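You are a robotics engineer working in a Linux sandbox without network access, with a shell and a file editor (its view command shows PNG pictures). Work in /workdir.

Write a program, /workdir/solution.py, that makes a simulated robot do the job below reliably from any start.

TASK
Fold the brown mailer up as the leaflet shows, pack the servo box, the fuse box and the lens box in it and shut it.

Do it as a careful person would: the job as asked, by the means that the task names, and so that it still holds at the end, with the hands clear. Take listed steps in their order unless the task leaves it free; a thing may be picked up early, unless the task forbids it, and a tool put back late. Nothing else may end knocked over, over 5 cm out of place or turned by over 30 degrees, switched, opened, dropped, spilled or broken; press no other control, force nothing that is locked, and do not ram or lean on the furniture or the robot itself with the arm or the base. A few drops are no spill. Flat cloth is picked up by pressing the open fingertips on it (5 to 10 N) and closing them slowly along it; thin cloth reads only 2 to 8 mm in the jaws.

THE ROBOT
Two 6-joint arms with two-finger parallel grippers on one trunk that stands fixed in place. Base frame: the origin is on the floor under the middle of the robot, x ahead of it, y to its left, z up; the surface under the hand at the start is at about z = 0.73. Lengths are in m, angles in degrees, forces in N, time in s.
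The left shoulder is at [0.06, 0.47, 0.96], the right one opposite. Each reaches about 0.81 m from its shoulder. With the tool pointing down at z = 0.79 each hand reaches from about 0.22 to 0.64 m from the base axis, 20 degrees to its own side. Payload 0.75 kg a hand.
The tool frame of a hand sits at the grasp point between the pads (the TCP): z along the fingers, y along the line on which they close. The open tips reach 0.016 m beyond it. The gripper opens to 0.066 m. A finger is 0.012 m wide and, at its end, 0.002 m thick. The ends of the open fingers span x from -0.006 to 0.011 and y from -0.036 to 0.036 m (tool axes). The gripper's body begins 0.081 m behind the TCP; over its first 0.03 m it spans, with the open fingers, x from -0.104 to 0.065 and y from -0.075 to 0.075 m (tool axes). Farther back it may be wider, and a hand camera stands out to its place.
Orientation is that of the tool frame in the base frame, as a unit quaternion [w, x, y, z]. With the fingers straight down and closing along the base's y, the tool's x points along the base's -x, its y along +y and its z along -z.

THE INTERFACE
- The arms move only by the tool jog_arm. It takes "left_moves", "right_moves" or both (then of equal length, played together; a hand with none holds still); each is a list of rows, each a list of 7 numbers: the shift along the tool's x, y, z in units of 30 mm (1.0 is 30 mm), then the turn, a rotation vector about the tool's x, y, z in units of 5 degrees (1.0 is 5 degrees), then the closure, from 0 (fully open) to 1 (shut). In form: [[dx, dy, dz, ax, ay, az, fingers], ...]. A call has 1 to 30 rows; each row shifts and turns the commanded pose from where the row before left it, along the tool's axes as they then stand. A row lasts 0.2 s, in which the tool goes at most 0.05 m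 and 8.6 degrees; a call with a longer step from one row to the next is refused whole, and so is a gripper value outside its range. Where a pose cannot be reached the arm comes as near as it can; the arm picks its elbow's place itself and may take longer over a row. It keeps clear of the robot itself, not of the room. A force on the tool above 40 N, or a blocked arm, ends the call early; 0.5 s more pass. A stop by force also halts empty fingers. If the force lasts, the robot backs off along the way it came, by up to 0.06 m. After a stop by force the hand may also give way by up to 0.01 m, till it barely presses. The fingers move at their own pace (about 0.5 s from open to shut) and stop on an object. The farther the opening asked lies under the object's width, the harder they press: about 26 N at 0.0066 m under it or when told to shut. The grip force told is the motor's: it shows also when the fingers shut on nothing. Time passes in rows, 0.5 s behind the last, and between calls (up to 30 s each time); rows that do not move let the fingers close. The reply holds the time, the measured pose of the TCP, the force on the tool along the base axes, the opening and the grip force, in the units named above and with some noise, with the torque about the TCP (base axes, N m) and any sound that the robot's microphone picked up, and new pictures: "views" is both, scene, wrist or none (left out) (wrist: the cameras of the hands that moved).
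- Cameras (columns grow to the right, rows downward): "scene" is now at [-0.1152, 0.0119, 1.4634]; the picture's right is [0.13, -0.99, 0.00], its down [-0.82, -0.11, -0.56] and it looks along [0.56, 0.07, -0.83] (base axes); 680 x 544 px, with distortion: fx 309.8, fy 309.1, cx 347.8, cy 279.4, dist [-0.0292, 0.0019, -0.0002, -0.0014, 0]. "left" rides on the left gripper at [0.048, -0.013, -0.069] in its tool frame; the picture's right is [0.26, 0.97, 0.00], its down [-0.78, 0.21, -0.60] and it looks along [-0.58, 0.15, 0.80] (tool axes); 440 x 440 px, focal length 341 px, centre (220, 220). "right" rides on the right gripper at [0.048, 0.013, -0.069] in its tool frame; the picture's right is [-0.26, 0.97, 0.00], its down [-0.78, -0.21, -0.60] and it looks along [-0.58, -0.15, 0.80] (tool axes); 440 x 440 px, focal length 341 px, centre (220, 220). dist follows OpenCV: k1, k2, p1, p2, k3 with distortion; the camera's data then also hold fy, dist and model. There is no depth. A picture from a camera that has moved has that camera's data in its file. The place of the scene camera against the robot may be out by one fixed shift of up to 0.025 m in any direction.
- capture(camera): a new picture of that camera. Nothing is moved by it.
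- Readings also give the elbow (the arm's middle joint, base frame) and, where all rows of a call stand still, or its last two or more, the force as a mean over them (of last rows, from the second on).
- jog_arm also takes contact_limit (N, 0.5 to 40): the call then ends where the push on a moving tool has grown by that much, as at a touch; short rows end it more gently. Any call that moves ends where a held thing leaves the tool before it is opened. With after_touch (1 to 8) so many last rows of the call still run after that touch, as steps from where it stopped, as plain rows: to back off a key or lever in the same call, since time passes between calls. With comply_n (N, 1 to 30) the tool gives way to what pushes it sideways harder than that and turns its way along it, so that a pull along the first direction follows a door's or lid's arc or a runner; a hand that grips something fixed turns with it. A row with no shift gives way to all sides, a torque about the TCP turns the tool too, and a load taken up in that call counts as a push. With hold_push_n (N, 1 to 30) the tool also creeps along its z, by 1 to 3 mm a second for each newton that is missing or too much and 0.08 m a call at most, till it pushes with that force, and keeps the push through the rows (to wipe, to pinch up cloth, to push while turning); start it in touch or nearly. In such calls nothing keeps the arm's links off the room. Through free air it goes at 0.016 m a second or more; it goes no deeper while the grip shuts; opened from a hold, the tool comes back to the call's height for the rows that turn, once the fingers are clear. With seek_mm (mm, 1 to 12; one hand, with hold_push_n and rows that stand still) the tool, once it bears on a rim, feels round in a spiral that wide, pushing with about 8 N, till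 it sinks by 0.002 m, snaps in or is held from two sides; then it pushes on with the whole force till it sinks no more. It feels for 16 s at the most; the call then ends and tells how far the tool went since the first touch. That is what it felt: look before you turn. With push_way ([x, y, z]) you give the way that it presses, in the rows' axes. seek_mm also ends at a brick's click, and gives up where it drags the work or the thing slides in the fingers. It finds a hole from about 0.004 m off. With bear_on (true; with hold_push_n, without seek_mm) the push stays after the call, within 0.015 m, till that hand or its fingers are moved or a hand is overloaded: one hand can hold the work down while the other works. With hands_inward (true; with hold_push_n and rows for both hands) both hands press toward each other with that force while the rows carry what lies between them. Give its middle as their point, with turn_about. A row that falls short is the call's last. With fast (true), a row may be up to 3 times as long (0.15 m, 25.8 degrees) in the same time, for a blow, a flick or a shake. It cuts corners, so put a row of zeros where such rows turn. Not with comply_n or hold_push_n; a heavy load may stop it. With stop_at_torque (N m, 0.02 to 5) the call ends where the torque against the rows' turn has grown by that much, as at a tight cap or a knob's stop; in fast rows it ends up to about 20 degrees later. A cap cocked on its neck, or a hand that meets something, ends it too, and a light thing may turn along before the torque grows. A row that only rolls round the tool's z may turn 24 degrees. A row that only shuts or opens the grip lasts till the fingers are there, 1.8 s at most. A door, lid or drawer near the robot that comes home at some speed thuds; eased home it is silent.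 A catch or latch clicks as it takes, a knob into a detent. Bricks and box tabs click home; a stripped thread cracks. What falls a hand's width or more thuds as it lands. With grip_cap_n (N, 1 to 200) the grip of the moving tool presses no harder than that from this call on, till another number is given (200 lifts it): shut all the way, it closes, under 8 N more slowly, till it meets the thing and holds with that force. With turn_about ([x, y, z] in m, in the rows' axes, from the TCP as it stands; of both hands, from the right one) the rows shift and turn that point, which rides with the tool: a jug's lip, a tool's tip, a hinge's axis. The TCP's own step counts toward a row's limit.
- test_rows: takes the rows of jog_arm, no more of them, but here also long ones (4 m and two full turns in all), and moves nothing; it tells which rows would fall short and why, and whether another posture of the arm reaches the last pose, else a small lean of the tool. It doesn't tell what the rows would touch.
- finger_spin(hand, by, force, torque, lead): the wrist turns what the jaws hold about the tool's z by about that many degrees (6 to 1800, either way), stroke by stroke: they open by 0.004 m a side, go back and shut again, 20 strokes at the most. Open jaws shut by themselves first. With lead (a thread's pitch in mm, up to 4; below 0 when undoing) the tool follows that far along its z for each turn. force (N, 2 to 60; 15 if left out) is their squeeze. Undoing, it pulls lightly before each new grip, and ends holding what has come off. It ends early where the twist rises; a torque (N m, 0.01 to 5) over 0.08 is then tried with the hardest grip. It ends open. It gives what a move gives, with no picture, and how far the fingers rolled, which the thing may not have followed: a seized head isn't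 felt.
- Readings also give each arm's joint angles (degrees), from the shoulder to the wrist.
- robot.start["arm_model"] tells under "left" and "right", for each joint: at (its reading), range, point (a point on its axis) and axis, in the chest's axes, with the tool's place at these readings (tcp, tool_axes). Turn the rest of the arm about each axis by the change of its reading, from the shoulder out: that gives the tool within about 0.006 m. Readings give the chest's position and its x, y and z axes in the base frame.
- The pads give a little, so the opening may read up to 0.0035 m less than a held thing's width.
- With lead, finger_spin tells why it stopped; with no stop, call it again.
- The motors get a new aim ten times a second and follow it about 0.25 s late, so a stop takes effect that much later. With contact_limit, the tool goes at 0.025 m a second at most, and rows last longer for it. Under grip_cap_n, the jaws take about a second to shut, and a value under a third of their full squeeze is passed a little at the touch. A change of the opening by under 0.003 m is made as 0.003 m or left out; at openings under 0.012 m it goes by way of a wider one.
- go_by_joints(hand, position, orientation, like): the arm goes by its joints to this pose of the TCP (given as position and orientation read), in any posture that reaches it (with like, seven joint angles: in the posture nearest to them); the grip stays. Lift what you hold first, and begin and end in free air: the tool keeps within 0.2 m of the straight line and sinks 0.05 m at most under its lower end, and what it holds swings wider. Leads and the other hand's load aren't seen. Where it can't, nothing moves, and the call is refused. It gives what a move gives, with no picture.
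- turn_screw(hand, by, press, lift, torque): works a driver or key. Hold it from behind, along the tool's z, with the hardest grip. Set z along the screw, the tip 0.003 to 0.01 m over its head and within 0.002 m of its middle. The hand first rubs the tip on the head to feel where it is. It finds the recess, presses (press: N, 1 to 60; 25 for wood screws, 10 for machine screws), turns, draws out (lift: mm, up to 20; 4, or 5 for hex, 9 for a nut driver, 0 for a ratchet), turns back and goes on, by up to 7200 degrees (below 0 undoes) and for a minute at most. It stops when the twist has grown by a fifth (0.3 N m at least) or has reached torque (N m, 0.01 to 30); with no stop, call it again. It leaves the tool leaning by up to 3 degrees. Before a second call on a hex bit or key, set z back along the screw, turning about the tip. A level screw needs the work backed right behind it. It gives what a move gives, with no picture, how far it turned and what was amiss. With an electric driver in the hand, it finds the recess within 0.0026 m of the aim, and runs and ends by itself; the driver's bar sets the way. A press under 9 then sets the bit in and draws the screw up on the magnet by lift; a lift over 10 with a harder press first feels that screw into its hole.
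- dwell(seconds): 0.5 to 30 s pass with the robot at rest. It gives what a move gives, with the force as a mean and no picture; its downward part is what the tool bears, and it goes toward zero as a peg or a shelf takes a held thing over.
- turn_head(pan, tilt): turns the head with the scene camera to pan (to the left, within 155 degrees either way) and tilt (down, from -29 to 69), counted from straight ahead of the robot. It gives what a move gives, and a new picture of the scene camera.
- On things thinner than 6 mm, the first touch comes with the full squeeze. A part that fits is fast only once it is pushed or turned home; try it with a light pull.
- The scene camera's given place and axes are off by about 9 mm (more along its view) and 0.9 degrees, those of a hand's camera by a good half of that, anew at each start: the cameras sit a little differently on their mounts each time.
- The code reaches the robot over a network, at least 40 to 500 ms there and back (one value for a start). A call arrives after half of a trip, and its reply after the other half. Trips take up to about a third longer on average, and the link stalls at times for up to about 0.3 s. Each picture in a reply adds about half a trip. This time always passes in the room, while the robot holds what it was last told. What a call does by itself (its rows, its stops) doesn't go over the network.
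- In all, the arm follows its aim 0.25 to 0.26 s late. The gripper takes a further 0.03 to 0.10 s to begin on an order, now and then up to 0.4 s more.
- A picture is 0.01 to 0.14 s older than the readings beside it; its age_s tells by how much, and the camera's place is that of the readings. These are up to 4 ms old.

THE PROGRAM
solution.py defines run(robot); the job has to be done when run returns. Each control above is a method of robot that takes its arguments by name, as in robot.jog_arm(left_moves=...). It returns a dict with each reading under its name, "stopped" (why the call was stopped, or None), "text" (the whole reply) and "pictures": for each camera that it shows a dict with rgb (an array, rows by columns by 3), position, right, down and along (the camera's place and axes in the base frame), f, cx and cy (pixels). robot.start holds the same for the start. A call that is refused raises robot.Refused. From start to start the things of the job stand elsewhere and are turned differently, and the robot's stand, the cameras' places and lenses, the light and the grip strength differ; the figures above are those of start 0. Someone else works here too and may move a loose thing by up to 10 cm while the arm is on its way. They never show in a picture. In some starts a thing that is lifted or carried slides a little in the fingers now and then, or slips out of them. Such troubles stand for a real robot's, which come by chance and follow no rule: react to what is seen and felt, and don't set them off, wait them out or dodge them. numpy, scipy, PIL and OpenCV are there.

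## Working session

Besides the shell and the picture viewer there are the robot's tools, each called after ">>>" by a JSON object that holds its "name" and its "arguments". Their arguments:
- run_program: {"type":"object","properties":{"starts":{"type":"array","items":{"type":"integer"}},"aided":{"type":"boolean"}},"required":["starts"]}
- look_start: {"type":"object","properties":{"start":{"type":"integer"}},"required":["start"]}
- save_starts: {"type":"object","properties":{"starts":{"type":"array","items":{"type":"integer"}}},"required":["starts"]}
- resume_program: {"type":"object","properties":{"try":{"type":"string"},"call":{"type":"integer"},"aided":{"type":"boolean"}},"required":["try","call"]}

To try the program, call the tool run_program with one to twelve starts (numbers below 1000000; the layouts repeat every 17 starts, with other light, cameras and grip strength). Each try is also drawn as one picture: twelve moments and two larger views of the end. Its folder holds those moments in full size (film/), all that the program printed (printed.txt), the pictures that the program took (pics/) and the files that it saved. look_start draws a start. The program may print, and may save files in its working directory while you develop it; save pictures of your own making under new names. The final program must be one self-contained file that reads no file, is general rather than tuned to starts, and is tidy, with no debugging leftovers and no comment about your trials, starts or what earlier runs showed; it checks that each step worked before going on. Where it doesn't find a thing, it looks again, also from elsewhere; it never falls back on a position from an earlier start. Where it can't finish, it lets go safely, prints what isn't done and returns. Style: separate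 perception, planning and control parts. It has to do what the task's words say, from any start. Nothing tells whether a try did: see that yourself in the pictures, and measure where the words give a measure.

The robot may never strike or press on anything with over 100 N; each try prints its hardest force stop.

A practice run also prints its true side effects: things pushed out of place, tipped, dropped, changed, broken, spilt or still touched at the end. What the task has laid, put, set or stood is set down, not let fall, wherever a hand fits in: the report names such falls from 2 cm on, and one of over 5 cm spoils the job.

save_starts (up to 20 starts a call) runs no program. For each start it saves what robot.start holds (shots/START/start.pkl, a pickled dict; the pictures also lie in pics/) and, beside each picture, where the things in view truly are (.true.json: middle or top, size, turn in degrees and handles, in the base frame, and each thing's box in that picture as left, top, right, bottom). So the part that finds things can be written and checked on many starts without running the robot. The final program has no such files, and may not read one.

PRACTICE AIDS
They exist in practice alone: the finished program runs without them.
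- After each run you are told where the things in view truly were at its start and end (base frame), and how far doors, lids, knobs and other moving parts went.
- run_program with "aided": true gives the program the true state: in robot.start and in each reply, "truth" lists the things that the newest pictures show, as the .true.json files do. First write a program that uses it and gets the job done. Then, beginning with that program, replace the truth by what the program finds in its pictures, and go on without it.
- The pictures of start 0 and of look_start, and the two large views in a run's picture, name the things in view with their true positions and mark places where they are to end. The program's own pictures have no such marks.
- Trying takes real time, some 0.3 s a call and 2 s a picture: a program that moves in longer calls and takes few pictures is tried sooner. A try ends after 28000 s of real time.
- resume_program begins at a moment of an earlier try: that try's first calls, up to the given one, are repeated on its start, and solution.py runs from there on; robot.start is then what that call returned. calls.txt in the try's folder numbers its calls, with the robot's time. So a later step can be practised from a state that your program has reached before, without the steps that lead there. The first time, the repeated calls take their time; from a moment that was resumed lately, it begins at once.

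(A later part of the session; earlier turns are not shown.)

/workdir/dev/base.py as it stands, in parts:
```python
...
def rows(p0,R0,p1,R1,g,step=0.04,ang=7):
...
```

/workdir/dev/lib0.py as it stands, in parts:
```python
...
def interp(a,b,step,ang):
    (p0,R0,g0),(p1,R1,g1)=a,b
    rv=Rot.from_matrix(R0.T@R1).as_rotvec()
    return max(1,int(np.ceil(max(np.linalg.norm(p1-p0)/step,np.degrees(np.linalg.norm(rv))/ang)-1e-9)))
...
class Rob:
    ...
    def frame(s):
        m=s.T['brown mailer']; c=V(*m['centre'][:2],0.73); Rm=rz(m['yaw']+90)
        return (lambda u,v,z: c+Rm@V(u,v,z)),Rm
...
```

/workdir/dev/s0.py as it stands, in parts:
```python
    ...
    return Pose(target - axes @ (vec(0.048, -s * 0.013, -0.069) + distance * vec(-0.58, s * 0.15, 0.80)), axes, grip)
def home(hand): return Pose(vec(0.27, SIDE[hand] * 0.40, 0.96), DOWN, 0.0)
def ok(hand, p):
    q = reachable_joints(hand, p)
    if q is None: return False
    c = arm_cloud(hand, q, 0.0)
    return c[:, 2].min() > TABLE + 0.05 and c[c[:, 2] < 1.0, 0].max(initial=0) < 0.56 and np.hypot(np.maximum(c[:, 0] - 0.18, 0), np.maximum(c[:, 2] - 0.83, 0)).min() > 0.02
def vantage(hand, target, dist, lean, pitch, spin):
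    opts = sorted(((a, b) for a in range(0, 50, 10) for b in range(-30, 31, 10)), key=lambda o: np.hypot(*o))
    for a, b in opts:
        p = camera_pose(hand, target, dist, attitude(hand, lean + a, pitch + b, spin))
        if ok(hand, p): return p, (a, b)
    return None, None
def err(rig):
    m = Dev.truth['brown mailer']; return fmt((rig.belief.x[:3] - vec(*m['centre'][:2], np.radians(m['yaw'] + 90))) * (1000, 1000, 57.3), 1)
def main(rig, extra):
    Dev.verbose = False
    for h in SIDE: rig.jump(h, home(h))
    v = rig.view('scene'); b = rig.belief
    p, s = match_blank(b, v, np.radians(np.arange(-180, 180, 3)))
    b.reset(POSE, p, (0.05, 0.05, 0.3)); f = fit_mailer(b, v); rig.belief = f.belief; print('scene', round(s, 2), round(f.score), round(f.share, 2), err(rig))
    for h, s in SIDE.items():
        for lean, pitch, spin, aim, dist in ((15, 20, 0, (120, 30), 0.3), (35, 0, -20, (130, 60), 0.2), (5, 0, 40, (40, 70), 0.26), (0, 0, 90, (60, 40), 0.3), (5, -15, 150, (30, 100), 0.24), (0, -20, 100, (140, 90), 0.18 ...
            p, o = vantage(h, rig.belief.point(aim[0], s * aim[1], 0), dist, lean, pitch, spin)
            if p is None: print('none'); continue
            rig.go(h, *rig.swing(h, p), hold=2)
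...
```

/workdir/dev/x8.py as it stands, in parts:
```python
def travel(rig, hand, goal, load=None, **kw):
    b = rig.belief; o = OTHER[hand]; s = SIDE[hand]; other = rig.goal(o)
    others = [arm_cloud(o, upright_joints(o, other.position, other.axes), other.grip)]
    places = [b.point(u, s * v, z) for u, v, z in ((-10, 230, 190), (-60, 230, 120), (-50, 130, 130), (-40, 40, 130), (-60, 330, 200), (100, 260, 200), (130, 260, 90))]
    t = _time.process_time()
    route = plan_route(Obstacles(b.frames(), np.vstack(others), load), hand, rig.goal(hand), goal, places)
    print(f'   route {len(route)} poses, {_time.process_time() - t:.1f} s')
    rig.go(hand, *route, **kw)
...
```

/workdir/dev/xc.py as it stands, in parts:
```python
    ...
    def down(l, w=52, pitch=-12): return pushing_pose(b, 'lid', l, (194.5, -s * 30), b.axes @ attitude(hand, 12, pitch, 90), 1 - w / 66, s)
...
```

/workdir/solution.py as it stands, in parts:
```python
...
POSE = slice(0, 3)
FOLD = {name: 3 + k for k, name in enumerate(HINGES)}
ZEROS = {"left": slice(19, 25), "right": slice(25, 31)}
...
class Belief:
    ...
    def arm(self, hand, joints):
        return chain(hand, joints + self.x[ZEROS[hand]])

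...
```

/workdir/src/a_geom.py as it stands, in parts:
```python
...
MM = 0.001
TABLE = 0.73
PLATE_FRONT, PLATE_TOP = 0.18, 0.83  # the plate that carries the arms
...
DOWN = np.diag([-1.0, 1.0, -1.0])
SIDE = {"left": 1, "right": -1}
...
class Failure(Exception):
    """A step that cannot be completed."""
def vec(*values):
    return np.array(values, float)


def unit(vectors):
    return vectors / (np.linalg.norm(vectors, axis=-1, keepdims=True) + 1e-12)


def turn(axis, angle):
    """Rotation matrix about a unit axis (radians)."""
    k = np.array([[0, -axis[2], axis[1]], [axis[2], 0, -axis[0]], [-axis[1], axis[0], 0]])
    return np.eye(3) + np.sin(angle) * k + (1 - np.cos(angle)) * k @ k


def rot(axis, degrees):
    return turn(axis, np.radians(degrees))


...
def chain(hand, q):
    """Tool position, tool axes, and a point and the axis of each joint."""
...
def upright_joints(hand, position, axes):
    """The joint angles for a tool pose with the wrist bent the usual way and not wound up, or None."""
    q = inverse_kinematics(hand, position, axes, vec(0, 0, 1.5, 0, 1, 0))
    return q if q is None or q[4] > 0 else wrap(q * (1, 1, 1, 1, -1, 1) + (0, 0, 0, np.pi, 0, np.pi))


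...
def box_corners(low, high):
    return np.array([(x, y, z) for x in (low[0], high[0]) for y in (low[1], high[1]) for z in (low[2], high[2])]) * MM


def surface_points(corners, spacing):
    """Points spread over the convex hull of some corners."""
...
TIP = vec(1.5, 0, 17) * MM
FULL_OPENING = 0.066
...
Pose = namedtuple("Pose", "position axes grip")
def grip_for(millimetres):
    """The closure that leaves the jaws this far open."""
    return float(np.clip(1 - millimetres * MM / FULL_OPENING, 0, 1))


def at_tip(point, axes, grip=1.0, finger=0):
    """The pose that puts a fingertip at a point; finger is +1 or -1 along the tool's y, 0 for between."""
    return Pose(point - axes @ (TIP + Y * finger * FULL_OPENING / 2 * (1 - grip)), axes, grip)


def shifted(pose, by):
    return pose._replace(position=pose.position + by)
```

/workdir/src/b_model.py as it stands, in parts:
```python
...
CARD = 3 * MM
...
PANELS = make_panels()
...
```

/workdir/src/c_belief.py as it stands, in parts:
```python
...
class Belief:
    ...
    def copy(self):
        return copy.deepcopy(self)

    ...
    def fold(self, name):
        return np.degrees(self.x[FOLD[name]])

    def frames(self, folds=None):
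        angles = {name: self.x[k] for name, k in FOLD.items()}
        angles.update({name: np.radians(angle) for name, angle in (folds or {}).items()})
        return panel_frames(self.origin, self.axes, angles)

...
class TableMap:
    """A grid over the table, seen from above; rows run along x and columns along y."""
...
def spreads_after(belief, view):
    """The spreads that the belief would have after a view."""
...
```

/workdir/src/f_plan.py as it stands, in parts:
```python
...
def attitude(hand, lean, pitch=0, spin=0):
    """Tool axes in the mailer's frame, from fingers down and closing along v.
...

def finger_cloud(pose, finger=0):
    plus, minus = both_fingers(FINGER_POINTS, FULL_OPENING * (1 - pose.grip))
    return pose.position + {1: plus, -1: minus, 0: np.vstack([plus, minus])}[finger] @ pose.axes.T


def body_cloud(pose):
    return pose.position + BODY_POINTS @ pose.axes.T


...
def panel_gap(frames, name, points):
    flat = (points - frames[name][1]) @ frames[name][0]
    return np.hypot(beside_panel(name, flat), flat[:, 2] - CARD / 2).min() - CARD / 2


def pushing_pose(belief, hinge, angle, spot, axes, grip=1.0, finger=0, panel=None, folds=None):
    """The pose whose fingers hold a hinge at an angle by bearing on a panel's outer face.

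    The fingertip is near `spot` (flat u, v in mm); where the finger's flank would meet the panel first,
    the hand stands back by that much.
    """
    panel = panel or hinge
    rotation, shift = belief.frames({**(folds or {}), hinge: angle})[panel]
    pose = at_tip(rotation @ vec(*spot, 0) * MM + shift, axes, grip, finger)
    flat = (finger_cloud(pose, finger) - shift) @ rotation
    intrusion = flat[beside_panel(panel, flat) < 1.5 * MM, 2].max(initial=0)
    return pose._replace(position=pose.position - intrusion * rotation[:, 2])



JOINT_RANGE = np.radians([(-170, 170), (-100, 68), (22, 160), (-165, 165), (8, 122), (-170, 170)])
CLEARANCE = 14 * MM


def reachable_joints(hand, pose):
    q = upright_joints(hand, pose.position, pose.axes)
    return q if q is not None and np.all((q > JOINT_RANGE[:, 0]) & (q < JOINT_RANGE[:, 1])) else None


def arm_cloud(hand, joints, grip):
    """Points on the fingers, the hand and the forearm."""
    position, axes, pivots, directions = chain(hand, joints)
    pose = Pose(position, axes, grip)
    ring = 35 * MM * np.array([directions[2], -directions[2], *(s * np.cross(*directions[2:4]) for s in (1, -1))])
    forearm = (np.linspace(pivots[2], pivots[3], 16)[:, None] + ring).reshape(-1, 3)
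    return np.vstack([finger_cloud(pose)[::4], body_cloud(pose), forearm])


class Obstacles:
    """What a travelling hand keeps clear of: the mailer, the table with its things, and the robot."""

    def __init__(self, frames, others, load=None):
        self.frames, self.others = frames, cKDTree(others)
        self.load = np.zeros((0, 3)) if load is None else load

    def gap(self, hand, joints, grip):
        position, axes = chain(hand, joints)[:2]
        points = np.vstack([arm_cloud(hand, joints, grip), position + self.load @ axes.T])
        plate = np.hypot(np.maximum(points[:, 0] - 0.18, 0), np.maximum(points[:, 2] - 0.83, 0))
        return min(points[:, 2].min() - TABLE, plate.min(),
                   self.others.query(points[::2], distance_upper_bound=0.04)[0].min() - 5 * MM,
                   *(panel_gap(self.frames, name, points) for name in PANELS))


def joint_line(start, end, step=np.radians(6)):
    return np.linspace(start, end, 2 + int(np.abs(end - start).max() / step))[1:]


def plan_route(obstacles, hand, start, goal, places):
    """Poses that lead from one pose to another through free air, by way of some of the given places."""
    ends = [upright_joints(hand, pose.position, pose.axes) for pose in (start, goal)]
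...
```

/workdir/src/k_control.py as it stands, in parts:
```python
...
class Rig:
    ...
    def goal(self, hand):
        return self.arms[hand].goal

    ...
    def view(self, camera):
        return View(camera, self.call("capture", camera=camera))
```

```bash
cd /workdir && python3 - <<'E'
import re
s=open('src/f_plan.py').read()
head=s[:s.index('def pushing_pose')]
push=s[s.index('def pushing_pose'):s.index('JOINT_RANGE =')].rstrip()+'\n'
route='''JOINT_RANGE = np.radians([(-170, 170), (-100, 68), (22, 160), (-165, 165), (8, 122), (-170, 170)])
CLEARANCE = 14 * MM
LEAFLET_SLOPE = 0.2


def reachable_joints(hand, pose):
    q = upright_joints(hand, pose.position, pose.axes)
    return q if q is not None and np.all((q > JOINT_RANGE[:, 0]) & (q < JOINT_RANGE[:, 1])) else None


def arm_cloud(hand, joints, grip):
    """Points on the fingers, the hand and the forearm."""
    position, axes, pivots, directions = chain(hand, joints)
    pose = Pose(position, axes, grip)
    ring = 35 * MM * np.array([directions[2], -directions[2], *(s * np.cross(*directions[2:4]) for s in (1, -1))])
    forearm = (np.linspace(pivots[2], pivots[3], 16)[:, None] + ring).reshape(-1, 3)
    return np.vstack([finger_cloud(pose)[::4], body_cloud(pose), forearm])


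def box_cloud(box):
    length, width, height = BOX_SIZE[box.name] / MM
    corners = box_corners((-length / 2, -width / 2, 0), (length / 2, width / 2, height))
    return box.place + surface_points(corners, 5 * MM) @ rot(Z, box.yaw).T


def room_gap(bay, points):
    """How far points stay from the robot's plate, the leaflets and the things in the next bay."""
    x, y, height = (points - Z * TABLE).T

    def corner(beside, over):
        return np.hypot(np.maximum(beside, 0), np.maximum(over, 0)).min()

    to_leaflet = bay.far + LEAFLET_SLOPE * height - x
    return min(corner(x - PLATE_FRONT, height + TABLE - PLATE_TOP), to_leaflet.min(),
               corner(to_leaflet - 0.06, bay.left + 0.01 - y),
               corner(bay.left + 0.035 - y, height - 0.075), corner(bay.left + 0.13 - y, height - 0.11))


class Obstacles:
    """What a hand keeps clear of: the mailer, the bay's bounds, and `others`, points on boxes and the other arm.

    `load` holds points on what the hand carries, in the tool's frame.
    """

    def __init__(self, hand, frames, bay, others, load=()):
        self.hand, self.frames, self.bay = hand, frames, bay
        self.others, self.load = cKDTree(others), np.reshape(load, (-1, 3))

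    def gap(self, joints, grip, table=True):
        position, axes = chain(self.hand, joints)[:2]
        points = np.vstack([arm_cloud(self.hand, joints, grip), position + self.load @ axes.T])
        return min(points[:, 2].min() - TABLE if table else np.inf, room_gap(self.bay, points),
                   self.others.query(points[::2], distance_upper_bound=0.06)[0].min() - 3 * MM,
                   *(panel_gap(self.frames, name, points) for name in PANELS))

    def room_at(self, pose, table=True):
        """The gap at a pose; below zero where the arm cannot reach it."""
        joints = reachable_joints(self.hand, pose)
        return -1.0 if joints is None else self.gap(joints, pose.grip, table)


def joint_line(start, end, step=np.radians(6)):
    return np.linspace(start, end, 2 + int(np.abs(end - start).max() / step))[1:]


def waypoints(belief, hand):
    """Places beside, before and over the mailer through which a hand may travel."""
    places = ((-10, 230, 190), (-60, 230, 120), (-50, 130, 130), (-40, 40, 130), (-60, 330, 200), (100, 260, 200),
              (130, 260, 90))
    return [belief.point(u, SIDE[hand] * v, z) for u, v, z in places] + [home(hand).position]


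def plan_route(obstacles, start, goal, places):
    """Poses that lead from one pose to another through free air, by way of some of the given places."""
    hand = obstacles.hand
    ends = [upright_joints(hand, pose.position, pose.axes) for pose in (start, goal)]
    if ends[0] is None or ends[1] is None:
        raise Failure(f"the {hand} arm cannot reach {np.round(goal.position, 3)}")
    stops = [shifted(pose, Z * lift) for pose in (start, goal) for lift in (0.025, 0.06, 0.12)]
    stops += [Pose(place, axes, goal.grip) for place in places for axes in (start.axes, goal.axes, DOWN)]
    nodes = ends + [q for q in (reachable_joints(hand, stop) for stop in stops) if q is not None]
    grip = min(start.grip, goal.grip)
    gaps = [min(obstacles.gap(q, grip), 1.5 * CLEARANCE) for q in nodes]
    places = [chain(hand, q)[0] for q in nodes]

    def cost(a, b):
        return 0.05 + np.linalg.norm(places[a] - places[b]) + 0.08 * np.abs(nodes[a] - nodes[b]).max()

    def free(a, b):
        line = joint_line(nodes[a], nodes[b], np.radians(2))
        slack = 0.5 * MM * np.arange(len(line)) - MM
        needed = np.minimum(CLEARANCE, np.minimum(gaps[a] + slack, gaps[b] + slack[::-1]))
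        return all(obstacles.gap(q, grip) >= need for q, need in zip(line[:-1], needed))

    queue, done = [(0.0, 0.0, [0])], {k for k in range(2, len(nodes)) if gaps[k] < CLEARANCE}
    while queue:
        _, spent, route = heapq.heappop(queue)
        last = route[-1]
        if last in done or (len(route) > 1 and not free(route[-2], last)):
            continue
        if last == 1:
            return [Pose(*chain(hand, q)[:2], goal.grip)
                    for a, b in zip(route, route[1:]) for q in joint_line(nodes[a], nodes[b])]
        done.add(last)
        for k in set(range(len(nodes))) - done:
            heapq.heappush(queue, (spent + cost(last, k) + cost(k, 1), spent + cost(last, k), route + [k]))
    raise Failure(f"no free way for the {hand} hand")


CALIBRATION_VIEWS = (  # lean, pitch, spin, the point looked at (u, v), distance
    (15, 20, 0, (120, 30), 0.3), (35, 0, -20, (130, 60), 0.2), (5, 0, 40, (40, 70), 0.26),
    (0, 0, 90, (60, 40), 0.3), (5, -15, 150, (30, 100), 0.24), (0, -20, 100, (140, 90), 0.18))
WORKING_VIEWS = (
    (25, 0, -90, (60, 60), 0.22), (50, 0, 0, (40, 90), 0.18), (45, 0, 90, (40, 130), 0.17),
    (5, -24, 180, (20, 70), 0.17))


def camera_pose(hand, target, distance, axes):
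    """The pose from which a hand's camera looks straight at a target."""
    s = SIDE[hand]
    return Pose(target - axes @ (vec(48, -13 * s, -69) * MM + distance * vec(-0.58, 0.15 * s, 0.80)), axes, 0.0)


def vantage_near(obstacles, target, distance, lean, pitch, spin, room=0.04):
    """A free pose for looking at a target, with an attitude as near as may be to the given one, or None."""
    changes = sorted(itertools.product(range(-20, 50, 10), range(-30, 31, 10)), key=lambda change: np.hypot(*change))
    poses = (camera_pose(obstacles.hand, target, distance, attitude(obstacles.hand, lean + a, pitch + b, spin))
             for a, b in changes)
    return next((pose for pose in poses if obstacles.room_at(pose) > room), None)


def best_vantages(belief, obstacles, view, hinges):
    """Free poses for the camera of `view`, first those that would tell most about some hinges and the mailer's place."""
    hand = view.name
    target = np.mean([belief.point(*PANELS[name].outline.mean(0) / MM, name) for name in hinges], 0)
    weights = np.zeros(len(belief.x))
    weights[POSE], weights[[FOLD[name] for name in hinges]] = (10, 10, 1), 1
    rated = []
    for *angles, distance in itertools.product((0, 25, 50), (-25, 0, 25), (-90, 0, 90, 170), (0.17, 0.26)):
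        pose = camera_pose(hand, target, distance, belief.axes @ attitude(hand, *angles))
        if obstacles.room_at(pose) > 0.03:
            joints = reachable_joints(hand, pose) - belief.x[ZEROS[hand]]
            imagined = view.imagined({**view.joints, hand: joints}, {**view.opening, hand: FULL_OPENING})
            effort = 1 + 0.08 * np.abs(joints - view.joints[hand]).max()
            rated.append((effort * spreads_after(belief, imagined) @ weights, pose))
    return [pose for _, pose in sorted(rated, key=lambda item: item[0])]
'''
head=head.replace('''def finger_cloud(''','''def home(hand):
    """Where a hand waits, out of the scene camera's way."""
    return Pose(vec(0.27, SIDE[hand] * 0.40, 0.96), DOWN, 0.0)


def above(pose, back=0.06):
    return shifted(pose, -back * pose.axes[:, 2] + Z * 0.02)


def swung(pose, pivot, axis, degrees):
    rotation = rot(axis, degrees)
    return Pose(pivot + rotation @ (pose.position - pivot), rotation @ pose.axes, pose.grip)


def off_table(pose, height=4 * MM):
    return shifted(pose, Z * max(0, TABLE + height - finger_cloud(pose)[:, 2].min()))


def between_keys(keys, at):
    """A row between those of a table of key values; `at` counts rows."""
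    return [np.interp(at, range(len(keys)), column) for column in np.transpose(keys)]


def finger_cloud(''')
open('src/f_plan.py','w').write(head+route)
open('src/g_poses.py','w').write('\n\n'+push+'''

def inner_normal(belief, panel, folds):
    return belief.frames(folds)[panel][0][:, 2]


def anchor_pose(belief, hand, height):
    """Both open fingers on the flat side wall, which keeps the blank from sliding and from turning."""
    return at_tip(belief.point(0, SIDE[hand] * 153, height), belief.axes @ attitude(hand, 32, 0, -90), 0.0)


def towed(pose, start, end):
    """Where a hand's pose goes when the mailer under it goes from one place (x, y, yaw) to another."""
    rotation = turn(Z, end[2] - start[2])
    position = vec(*end[:2], 0) + rotation @ (pose.position - vec(*start[:2], 0))
    return Pose(position, rotation @ pose.axes, pose.grip)


Nip = namedtuple("Nip", "spot finger tilt roll gap push squeeze")
NIPS = {
    "left inner": Nip((0, 216), -1, 0, 42, 4.5, 15, 6),
    "right inner": Nip((0, -216), 1, 0, 42, 5.5, 15, 6),
    "right wing": Nip((184, -132.4), 1, -28, 33, 8, 15, 6),
    "front": Nip((-115.7, 35), -1, -25, 40, 3.5, 19, 11),
}
NIP_LEVEL = -2.7  # the roll at which one finger stands on the card and the other on the table


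def nip_axes(outward, nip, roll):
    closing = -nip.finger * outward
    upright = np.array([np.cross(closing, -Z), closing, -Z]).T
    return rot(np.cross(outward, Z), roll) @ rot(closing, nip.tilt) @ upright


def tilt_rise(nip):
    """How much higher the middle of a tilted fingertip is than its lower corner."""
    return 5.75 * MM * abs(np.sin(np.radians(nip.tilt)))


def nip_pose(belief, panel, roll, opening=FULL_OPENING):
    """One finger stands on the card behind a hinge, the other at the panel's edge; a roll lifts that edge."""
    nip, outward = NIPS[panel], belief.axes @ PANELS[panel].outward
    foot = belief.point(*nip.spot, 3.3) - (FULL_OPENING - nip.gap * MM) * outward
    rise = tilt_rise(nip) + 2.5 * MM * np.sin(np.radians(roll))
    return at_tip(foot + Z * rise, nip_axes(outward, nip, roll), grip_for(opening / MM), nip.finger)


def curl_pose(belief, start, angle):
    """The outer finger of the nip, turning the front wall over from the angle `start`."""
    nip, inward = NIPS["front"], belief.axes @ X
    under = np.interp(angle, (55, 90), (59 * np.sin(np.radians(start)) - 4, 21))
    if angle < 84:
        point = belief.point(*nip.spot, 0, "front", {"front": angle}) + (0.1 * inward - Z) * under * MM
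    else:
        point = belief.point(nip.spot[0] + under, nip.spot[1], 0, "front", {"front": angle})
    grip = np.interp(angle, (min(start, 70), 80), (0, 0.67))
    return at_tip(point + Z * tilt_rise(nip), nip_axes(-inward, nip, 0), grip, -nip.finger)


def scoop_pose(belief, v):
    """The right hand leaning over, its lower finger on the table, to slide under the right wing."""
    return at_tip(belief.point(184, v, 4.5), belief.axes @ attitude("right", 52), 0.0, -1)


def wing_hold_pose(belief, back, grip=1.0):
    """The right hand holding the right wing while the back wall, and the lid with it, stand at an angle."""
    along = scoop_pose(belief, 0).axes[:, 2]
    closing = -unit(np.cross(along, belief.axes @ rot(-Y, back) @ X))
    wing = np.degrees(np.arctan(np.tan(np.radians(36)) * np.cos(np.radians(back))))
    point = belief.point(184, -110, 1.5, "right wing", {"back": back, "right wing": wing})
    return at_tip(point, np.array([np.cross(closing, along), closing, along]).T, grip, -1)


def back_push_pose(belief, angle):
    return pushing_pose(belief, "back", angle, (235, -55), belief.axes @ attitude("right", 45), panel="tuck")


def ear_push_pose(belief, hand, wall, angle):
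    share = min(1, angle / 138)
    u, angles = (-90, (35, 5, 70)) if wall == "front" else (82, (43 + 9 * share, -10 - 4 * share, 75 - 13 * share))
    axes = belief.axes @ attitude(hand, *angles)
    return pushing_pose(belief, f"{hand} {wall} ear", angle, (u, SIDE[hand] * 125), axes)


EAR_FLANK = TIP + vec(9.95, 0, -14) * MM


def ear_hold_pose(belief, share):
    """The left fingers' flanks on the two left ears; as `share` goes to 1 they draw front and back upright."""
    axes = belief.axes @ attitude("left", 52, 0, 90) @ rot(vec(0.956, 0, 0.292), -14)
    folds = {wall: belief.fold(wall) + share * (92 - belief.fold(wall)) for wall in ("front", "back")}
    front, back = (belief.point(u, 133, 1.5, f"left {wall} ear", folds) for u, wall in ((-103.3, "front"), (103.3, "back")))
    return Pose((front + back) / 2 - axes @ EAR_FLANK, axes, grip_for(abs((back - front) @ axes[:, 1]) / MM - 14))


def ear_hold_correction(belief, pose, upright=88):
    """The ear hold closed or opened, and rocked, so that front and back wall come nearer to upright."""
    front, back = belief.fold("front"), belief.fold("back")
    narrower = 0.6 * MM * (2 * upright - front - back)
    pose = swung(pose, pose.position + pose.axes @ TIP, belief.axes @ Y, np.clip(1.2 * (front - back), -4, 4))
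    return shifted(pose, -0.42 * narrower * Z)._replace(grip=min(1, pose.grip + narrower / FULL_OPENING))


WALL_KEYS = (  # outer, top and inner fold; the finger's reach past the inner hinge; lean, pitch, spin; opening; u; push
    (0, 0, 20, 52, 44, 0, 90, 40, 20, 0),
    (0, 3, 36, 49, 44, 0, 90, 40, 20, 1),
    (0, 3, 36, 24, 44, 0, 90, 40, 20, 1),
    (16, 8, 36, 23, 48, 0, 90, 40, 20, 2),
    (45, 8, 40, 27, 34, -8, 125, 37, 12, 2),
    (90, 8, 42, 32, 16, -22, 175, 34, 8, 2),
    (68, 2, 30, 6, 18, -22, 175, 34, 8, 0),
    (90, 6, 34, 6, 14, -24, 180, 34, 8, 3),
    (91, 40, 40, 6, 8, -24, 180, 34, 8, 9),
    (91, 68, 40, 7, 3, -24, 180, 34, 8, 7),
    (91, 88, 42, 9, 0, -24, 180, 34, 8, 4),
    (90, 94, 48, 27, 0, -24, 180, 38, 8, 2),
    (90, 96, 60, 52, 0, -24, 180, 38, 8, 1))
WALL_UPRIGHT, WALL_ROLLED = 7, len(WALL_KEYS) - 1


def wall_hinges(hand):
    return [f"{hand} {part}" for part in ("outer", "top", "inner")]


def wall_pose(belief, hand, keys):
    """The finger that lifts a side wall and rolls it over its ears, and the force that it needs."""
    *angles, reach, lean, pitch, spin, opening, u, push = keys
    folds, inner, s = dict(zip(wall_hinges(hand), angles)), hand + " inner", SIDE[hand]
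    axes = belief.axes @ attitude(hand, lean, pitch, spin)
    pose = pushing_pose(belief, inner, folds[inner], (u, s * (159 + reach)), axes, grip_for(opening), s, folds=folds)
    return off_table(pose, 3 * MM), push * inner_normal(belief, inner, folds)


def over_wall_pose(belief, hand, u, v, z, opening):
    return at_tip(belief.point(u, SIDE[hand] * v, z), belief.axes @ attitude(hand, 0, -24, 180), grip_for(opening))


def wall_pinch_pose(belief, hand, opening):
    """The jaws round a rolled side wall at this opening, the outer finger at the outer wall."""
    return over_wall_pose(belief, hand, 8, 94.5 - opening / 2, 12, opening)


def inside_hold_pose(belief, hand, box):
    """Shut fingers on a packed box, which holds the mailer down."""
    return at_tip(box.place + Z * (BOX_HEIGHT + 2 * MM), belief.axes @ attitude(hand, 8, -26, 180))


def wall_hold_pose(belief, hand):
    """One finger on top of a side wall, the hand leaning out of the lid's way."""
    s = SIDE[hand]
    return at_tip(belief.point(0, s * 89.5, 62.3), belief.axes @ attitude(hand, 55), 0.55, -s)


def tuck_hold_pose(belief, hand, angle, grip=1.0):
    point = belief.point(256, SIDE[hand] * 58, 1.5, "tuck", {"tuck": angle})
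    return at_tip(point, belief.axes @ attitude(hand, 72, -angle, -90), grip)


def wing_pose(belief, hand, angle):
    """One finger behind the lid, the other folding a wing toward it."""
    s, opening = SIDE[hand], np.interp(angle, (0, 100, 120, 140, 160, 175), (52, 48, 41, 30, 19, 9))
    axes = belief.axes @ attitude(hand, 70, 0, -90)
    return pushing_pose(belief, hand + " wing", angle, (172, s * 120), axes, grip_for(opening), s)


def crease_pose(belief, hand, lid, tuck):
    """The fingers on the root of the tuck, drawing the lid forward."""
    share = np.clip((lid + tuck - 60) / 116, 0, 1)
    axes = belief.axes @ attitude(hand, 35 - 28 * share, -5 - 44 * share)
    return pushing_pose(belief, "tuck", tuck, (238.5, -SIDE[hand] * 30), axes, 0.94, folds={"lid": lid})


def straddle_pose(belief, hand, lid, tuck, reach=31):
    """One finger on the tuck and one on the lid, astride their crease."""
    s, opening = SIDE[hand], 2 * reach * np.cos(np.radians(tuck / 2)) + 3.3
    axes = belief.axes @ attitude(hand, 12, 90 - lid - tuck / 2, 90)
    return pushing_pose(belief, "tuck", tuck, (225.5 + reach, -s * 30), axes, grip_for(opening), -s, folds={"lid": lid})


def lid_press_pose(belief, hand, lid, opening=52, pitch=-12):
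    s, axes = SIDE[hand], belief.axes @ attitude(hand, 12, pitch, 90)
    return pushing_pose(belief, "lid", lid, (194.5, -s * 30), axes, grip_for(opening), s)
''')
E
grep -n "survey\|Bay(" -r dev/*.py | head; ls /tmp/*.py | head -30
```

```text
/tmp/a.py
/tmp/o1.py
/tmp/o2.py
/tmp/o3.py
/tmp/o4.py
/tmp/s1.py
/tmp/t.py
/tmp/t2.py
```

```bash
cd /workdir && python3 - <<'E'
s=open('src/f_plan.py').read()
a=s.index('class Obstacles:'); b=s.index('def joint_line')
s=s[:a]+'''def panel_outlines(frames):
    return {name: PANELS[name].outline @ rotation.T + shift for name, (rotation, shift) in frames.items()}


class Obstacles:
    """What a hand keeps clear of: the mailer, the bay's bounds, and `others`, points on boxes and the other arm.

    `load` holds points on what the hand carries, in the tool's frame.
    """

    def __init__(self, hand, frames, bay, others, load=()):
        self.hand, self.frames, self.bay = hand, frames, bay
        self.raised = [name for name, outline in panel_outlines(frames).items() if outline[:, 2].max() > TABLE + 6 * MM]
        self.others, self.load = cKDTree(np.reshape(others, (-1, 3))), np.reshape(load, (-1, 3))

    def gap(self, joints, grip, table=True):
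        position, axes = chain(self.hand, joints)[:2]
        points = np.vstack([arm_cloud(self.hand, joints, grip), position + self.load @ axes.T])
        return min(points[:, 2].min() - TABLE - CARD if table else np.inf, room_gap(self.bay, points),
                   self.others.query(points[::2], distance_upper_bound=0.06)[0].min() - 3 * MM,
                   *(panel_gap(self.frames, name, points) for name in self.raised))

    def room_at(self, pose, table=True):
        """The gap at a pose; below zero where the arm cannot reach it."""
        joints = reachable_joints(self.hand, pose)
        return -1.0 if joints is None else self.gap(joints, pose.grip, table)


'''+s[b:]
open('src/f_plan.py','w').write(s)

s=open('src/g_poses.py').read()
a=s.index('def anchor_pose'); b=s.index('def towed')
s=s[:a]+'''ANCHOR = (0, 153, 32, -90)  # u, v, lean, spin


def anchor_pose(belief, hand, height, hold=ANCHOR):
    """Both open fingers on a flat part of the blank, which keeps it from sliding and from turning."""
    u, v, lean, spin = hold
    return at_tip(belief.point(u, SIDE[hand] * v, height), belief.axes @ attitude(hand, lean, 0, spin), 0.0)


'''+s[b:]
open('src/g_poses.py','w').write(s)

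open('src/h_layout.py','w').write('''

def work_places(bay):
    """Where the mailer is to lie (x, y, yaw): while it is flat, and once its back wall is up."""
    y = np.clip(0, bay.right + 0.245, bay.right + 0.31)
    return vec(min(0.28, bay.far - 0.29), y, 0), vec(0.38, y, 0)


def supposed(belief, place, folds=()):
    """The belief with the mailer at another place and, where given, with other folds."""
    other = belief.copy()
    other.x[POSE] = place
    for name in folds:
        other.x[FOLD[name]] = np.radians(folds[name])
    return other


def lies_at(belief, place, distance, degrees):
    off = belief.x[POSE] - place
    return np.hypot(*off[:2]) < distance and abs(off[2]) < np.radians(degrees)


def tow_plan(belief, obstacles, place):
    """A hand, its hold on the flat blank, and how far toward a place it can tow the blank with that hold."""
    holds = [(u, v, lean, spin) for u, v in ((86, 50), (30, 60), (170, 40), (0, 153))
             for lean, spin in ((25, -90), (25, 0), (10, 90), (0, 90))]
    start = belief.x[POSE]
    for share in (1, 0.5, 0.25):
        way = [supposed(belief, start + k * share * (place - start)) for k in (0, 0.25, 0.5, 0.75, 1)]
        for hold, hand in itertools.product(holds, SIDE):
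            poses = [above(anchor_pose(belief, hand, 14, hold))] + [anchor_pose(b, hand, 6, hold) for b in way]
            if all(obstacles[hand].room_at(pose, table=False) > 0.012 for pose in poses):
                return hand, hold, way[-1].x[POSE]
    raise Failure("neither hand can tow the blank")


FLAT_WORK_ROOM = ((-30, 30, -245, 245), (150, 218, -255, -130))  # rectangles of u and v that the hands need
UPRIGHT_WORK_ROOM = ((-170, 62, -225, 225), (-120, 120, -195, 195), (-25, 65, -265, 265))


def work_room(place, rectangles):
    return [place[:2] + np.array([(u0, v0), (u1, v0), (u1, v1), (u0, v1)]) * MM for u0, u1, v0, v1 in rectangles]


def swept_room(belief, place):
    """The outlines that the mailer's low panels pass through on the way to a place."""
    return [outline[:, :2] for step in np.linspace(belief.x[POSE], place, 12)
            for outline in panel_outlines(supposed(belief, step).frames()).values()
            if outline[:, 2].min() < TABLE + 0.025]


class Zones:
    """Parts of the table that are to be free of boxes."""

    def __init__(self, outlines):
        self.grid = TableMap(2 * MM, (0, -0.6), (0.8, 1.3))
        free = np.ones(self.grid.places.shape[:2], np.uint8)
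        for outline in outlines:
            cv2.fillPoly(free, [self.cells(outline)[:, ::-1].astype(np.int32)], 0)
        self.distance = cv2.distanceTransform(free, cv2.DIST_L2, 5) * self.grid.cell

    def cells(self, points):
        return np.round((points[:, :2] - self.grid.places[0, 0]) / self.grid.cell).astype(int)

    def gap(self, box):
        return self.distance[tuple(self.cells(box_rim(box)).T)].min()


def box_rim(box):
    shares = np.array([(a, b, 0) for a in (-0.5, -0.25, 0, 0.25, 0.5) for b in (-0.5, 0, 0.5)])
    return box.place + (shares * BOX_SIZE[box.name]) @ rot(Z, box.yaw).T


Grasp = namedtuple("Grasp", "hand quarter tilt")  # with an even quarter turn the jaws span the box's width
HOVER = 0.07
SLOTS = {"servo": (6, -32, 0), "fuse": (26, 25, 90), "lens": (-19, 25, 90)}  # u, v, yaw
OPEN_BOX = {"front": 90, "back": 90, **{f"{side} {part}": 90 for side in SIDE
                                        for part in ("front ear", "back ear", "outer", "top", "inner")}}


def grasp_width(box, grasp):
    return BOX_SIZE[box.name][1 - grasp.quarter % 2]


def grasp_pose(box, grasp, play=18):
    """The hand round a box with its jaws `play` millimetres wider than the box."""
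    axes = rot(Z, box.yaw + 90 * grasp.quarter) @ DOWN @ rot(Y, grasp.tilt)
    return at_tip(box.place + 7 * MM * Z, axes, grip_for(grasp_width(box, grasp) / MM + play))


def way_in(box, grasp, inside):
    """From where a box is lowered to its place, and to where the hand backs off."""
    pose = grasp_pose(box, grasp, 5)
    return shifted(pose, -0.085 * pose.axes[:, 2] if inside else 0.03 * Z)


def slot(belief, name):
    u, v, yaw = SLOTS[name]
    return Box(name, belief.point(u, v, CARD / MM), np.degrees(belief.x[2]) + yaw)


def is_packed(belief, box):
    return np.all(np.abs((box_rim(box) - belief.point(4, 0, 0)) @ belief.axes[:, :2]) < vec(48, 74) * MM)


def rated_grasps(box, obstacles):
    """The grasps that fit round a box where it stands, each with the room that it has."""
    rated = {}
    for grasp in itertools.starmap(Grasp, itertools.product(SIDE, range(4), (0, 12, 24, -12, -24))):
        pose = grasp_pose(box, grasp)
        room = min(obstacles[grasp.hand].room_at(shifted(pose, Z * lift), table=False) for lift in (0, 0.03, HOVER))
        if room > 4 * MM and grasp_width(box, grasp) < FULL_OPENING - 10 * MM:
            rated[grasp] = room
    return rated


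def best_transfer(grasps, target, obstacles, inside):
    """Of some rated grasps, the one with the most room for setting the box down at a target: (grasp, target) or None.

    The target may come back turned by half a turn.
    """
    best, most = None, 3 * MM
    for (grasp, room), half_turn in itertools.product(grasps.items(), (0, 180)):
        turned = target._replace(yaw=target.yaw + half_turn)
        for pose in (grasp_pose(turned, grasp, 5), way_in(turned, grasp, inside)):
            room = min(room, 0.02, obstacles[grasp.hand].room_at(pose, table=False)) if room > most else room
        if room > most:
            best, most = (grasp, turned), room
    return best


def parking_plan(box, bay, obstacles, zones, drawback):
    """A grasp and a place outside the zones for a box, near by and with little `drawback(place)`, or None."""
    grasps = rated_grasps(box, obstacles)
    places = [Box(box.name, vec(x, y, TABLE), yaw) for x in np.arange(bay.far - 0.03, 0.22, -0.0125)
              for y in np.arange(bay.right + 0.035, bay.left - 0.02, 0.02) for yaw in (0, 90, 45, 135)]
    places = [place for place in places if zones.gap(place) > 8 * MM and within_bay(bay, box_rim(place))]
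    best, least = None, np.inf
    for distance, _, place in sorted((np.linalg.norm(p.place - box.place), k, p) for k, p in enumerate(places)):
        if distance >= min(least, 0.45):
            break
        cost = distance + drawback(place, least - distance)
        transfer = best_transfer(grasps, place, obstacles, False) if cost < least else None
        if transfer:
            best, least = transfer, cost
    return best


def within_bay(bay, points):
    return np.all((points[:, :2] > (0.2, bay.right + 0.012)) & (points[:, :2] < (bay.far - 0.008, bay.left)))
''')
E
sed -n 1,200p src_old/k_control.py | sed -n '/def press/,/def view/p'; sed -n '/def follow/,/def go(/p' src_old/k_control.py
```

```text
    def press(self, hands, force, finger=0):
        """Makes hands push down with a force at their fingertips; 0 lets go."""
        for hand in hands:
            self.arms[hand].pusher = TIP + Y * finger * self.opening(hand) / 2
        start = {hand: self.arms[hand].push for hand in hands}
        for share in (0.4, 1.0) if force else (1.0,):
            for hand in hands:
                self.arms[hand].push = start[hand] + share * (-Z * force - start[hand])
            self.move({hand: [self.goal(hand)] for hand in hands})

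    def view(self, camera):
    def follow(self, commands, options):
        while any(commands.values()):
            commands = subdivide({h: [self.arms[h].command] + path for h, path in commands.items()}, 0.048, 8.4)
            played = self.play({h: path[:30] for h, path in commands.items()}, options)
            commands = {h: path[played:] for h, path in commands.items()}

    def play(self, commands, options):
        """Sends one call's worth of commands and tells how many of them were carried out."""
        rows = {h + "_moves": [jog_row(a, b) for a, b in zip([self.arms[h].command] + path, path)]
                for h, path in commands.items()}
        reply = self.call("jog_arm", **rows, **options)
        stop = reply["stopped"] or ("out of reach" if "out of reach" in reply["text"] else "")
        row = re.search(r"stopped in row (\d+)", reply["text"])
        played = int(row.group(1)) if row else max(len(path) for path in commands.values())
        for hand, path in commands.items():
            self.arms[hand].command = path[played - 1]
        if "left the tool" in stop and not any(self.arms[hand].carrying for hand in commands):
            self.take_up_again(commands)
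        elif stop:
            for hand in SIDE:
                self.resync(hand, self.arms[hand].command.grip)
            raise Failure(f"a move was cut short ({stop})")
        return played

    def take_up_again(self, moving):
        """Restores the commands that a harmless stop has reset to where the hands then were."""
        wanted = {hand: arm.command for hand, arm in self.arms.items()}
        for hand, arm in self.arms.items():
            arm.command = Pose(*read_pose(self.reply, hand), wanted[hand].grip)
            if hand not in moving:
                self.follow({hand: [wanted[hand]]}, {})
        for hand in moving:
            self.command_by_joints(hand, wanted[hand])

    def swing(self, hand, pose):
        """The poses on the way to a pose when all joints turn evenly."""
        start, end = (upright_joints(hand, p.position, p.axes) for p in (self.goal(hand), pose))
        if start is None or end is None:
            raise Failure(f"the {hand} arm cannot reach {np.round(pose.position, 3)}")
        shares = np.linspace(0, 1, 2 + int(np.degrees(np.abs(end - start).max()) / 6))[1:]
        return [Pose(*chain(hand, start + share * (end - start))[:2], pose.grip) for share in shares]

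    def go(self, hand, *poses, **options):
```

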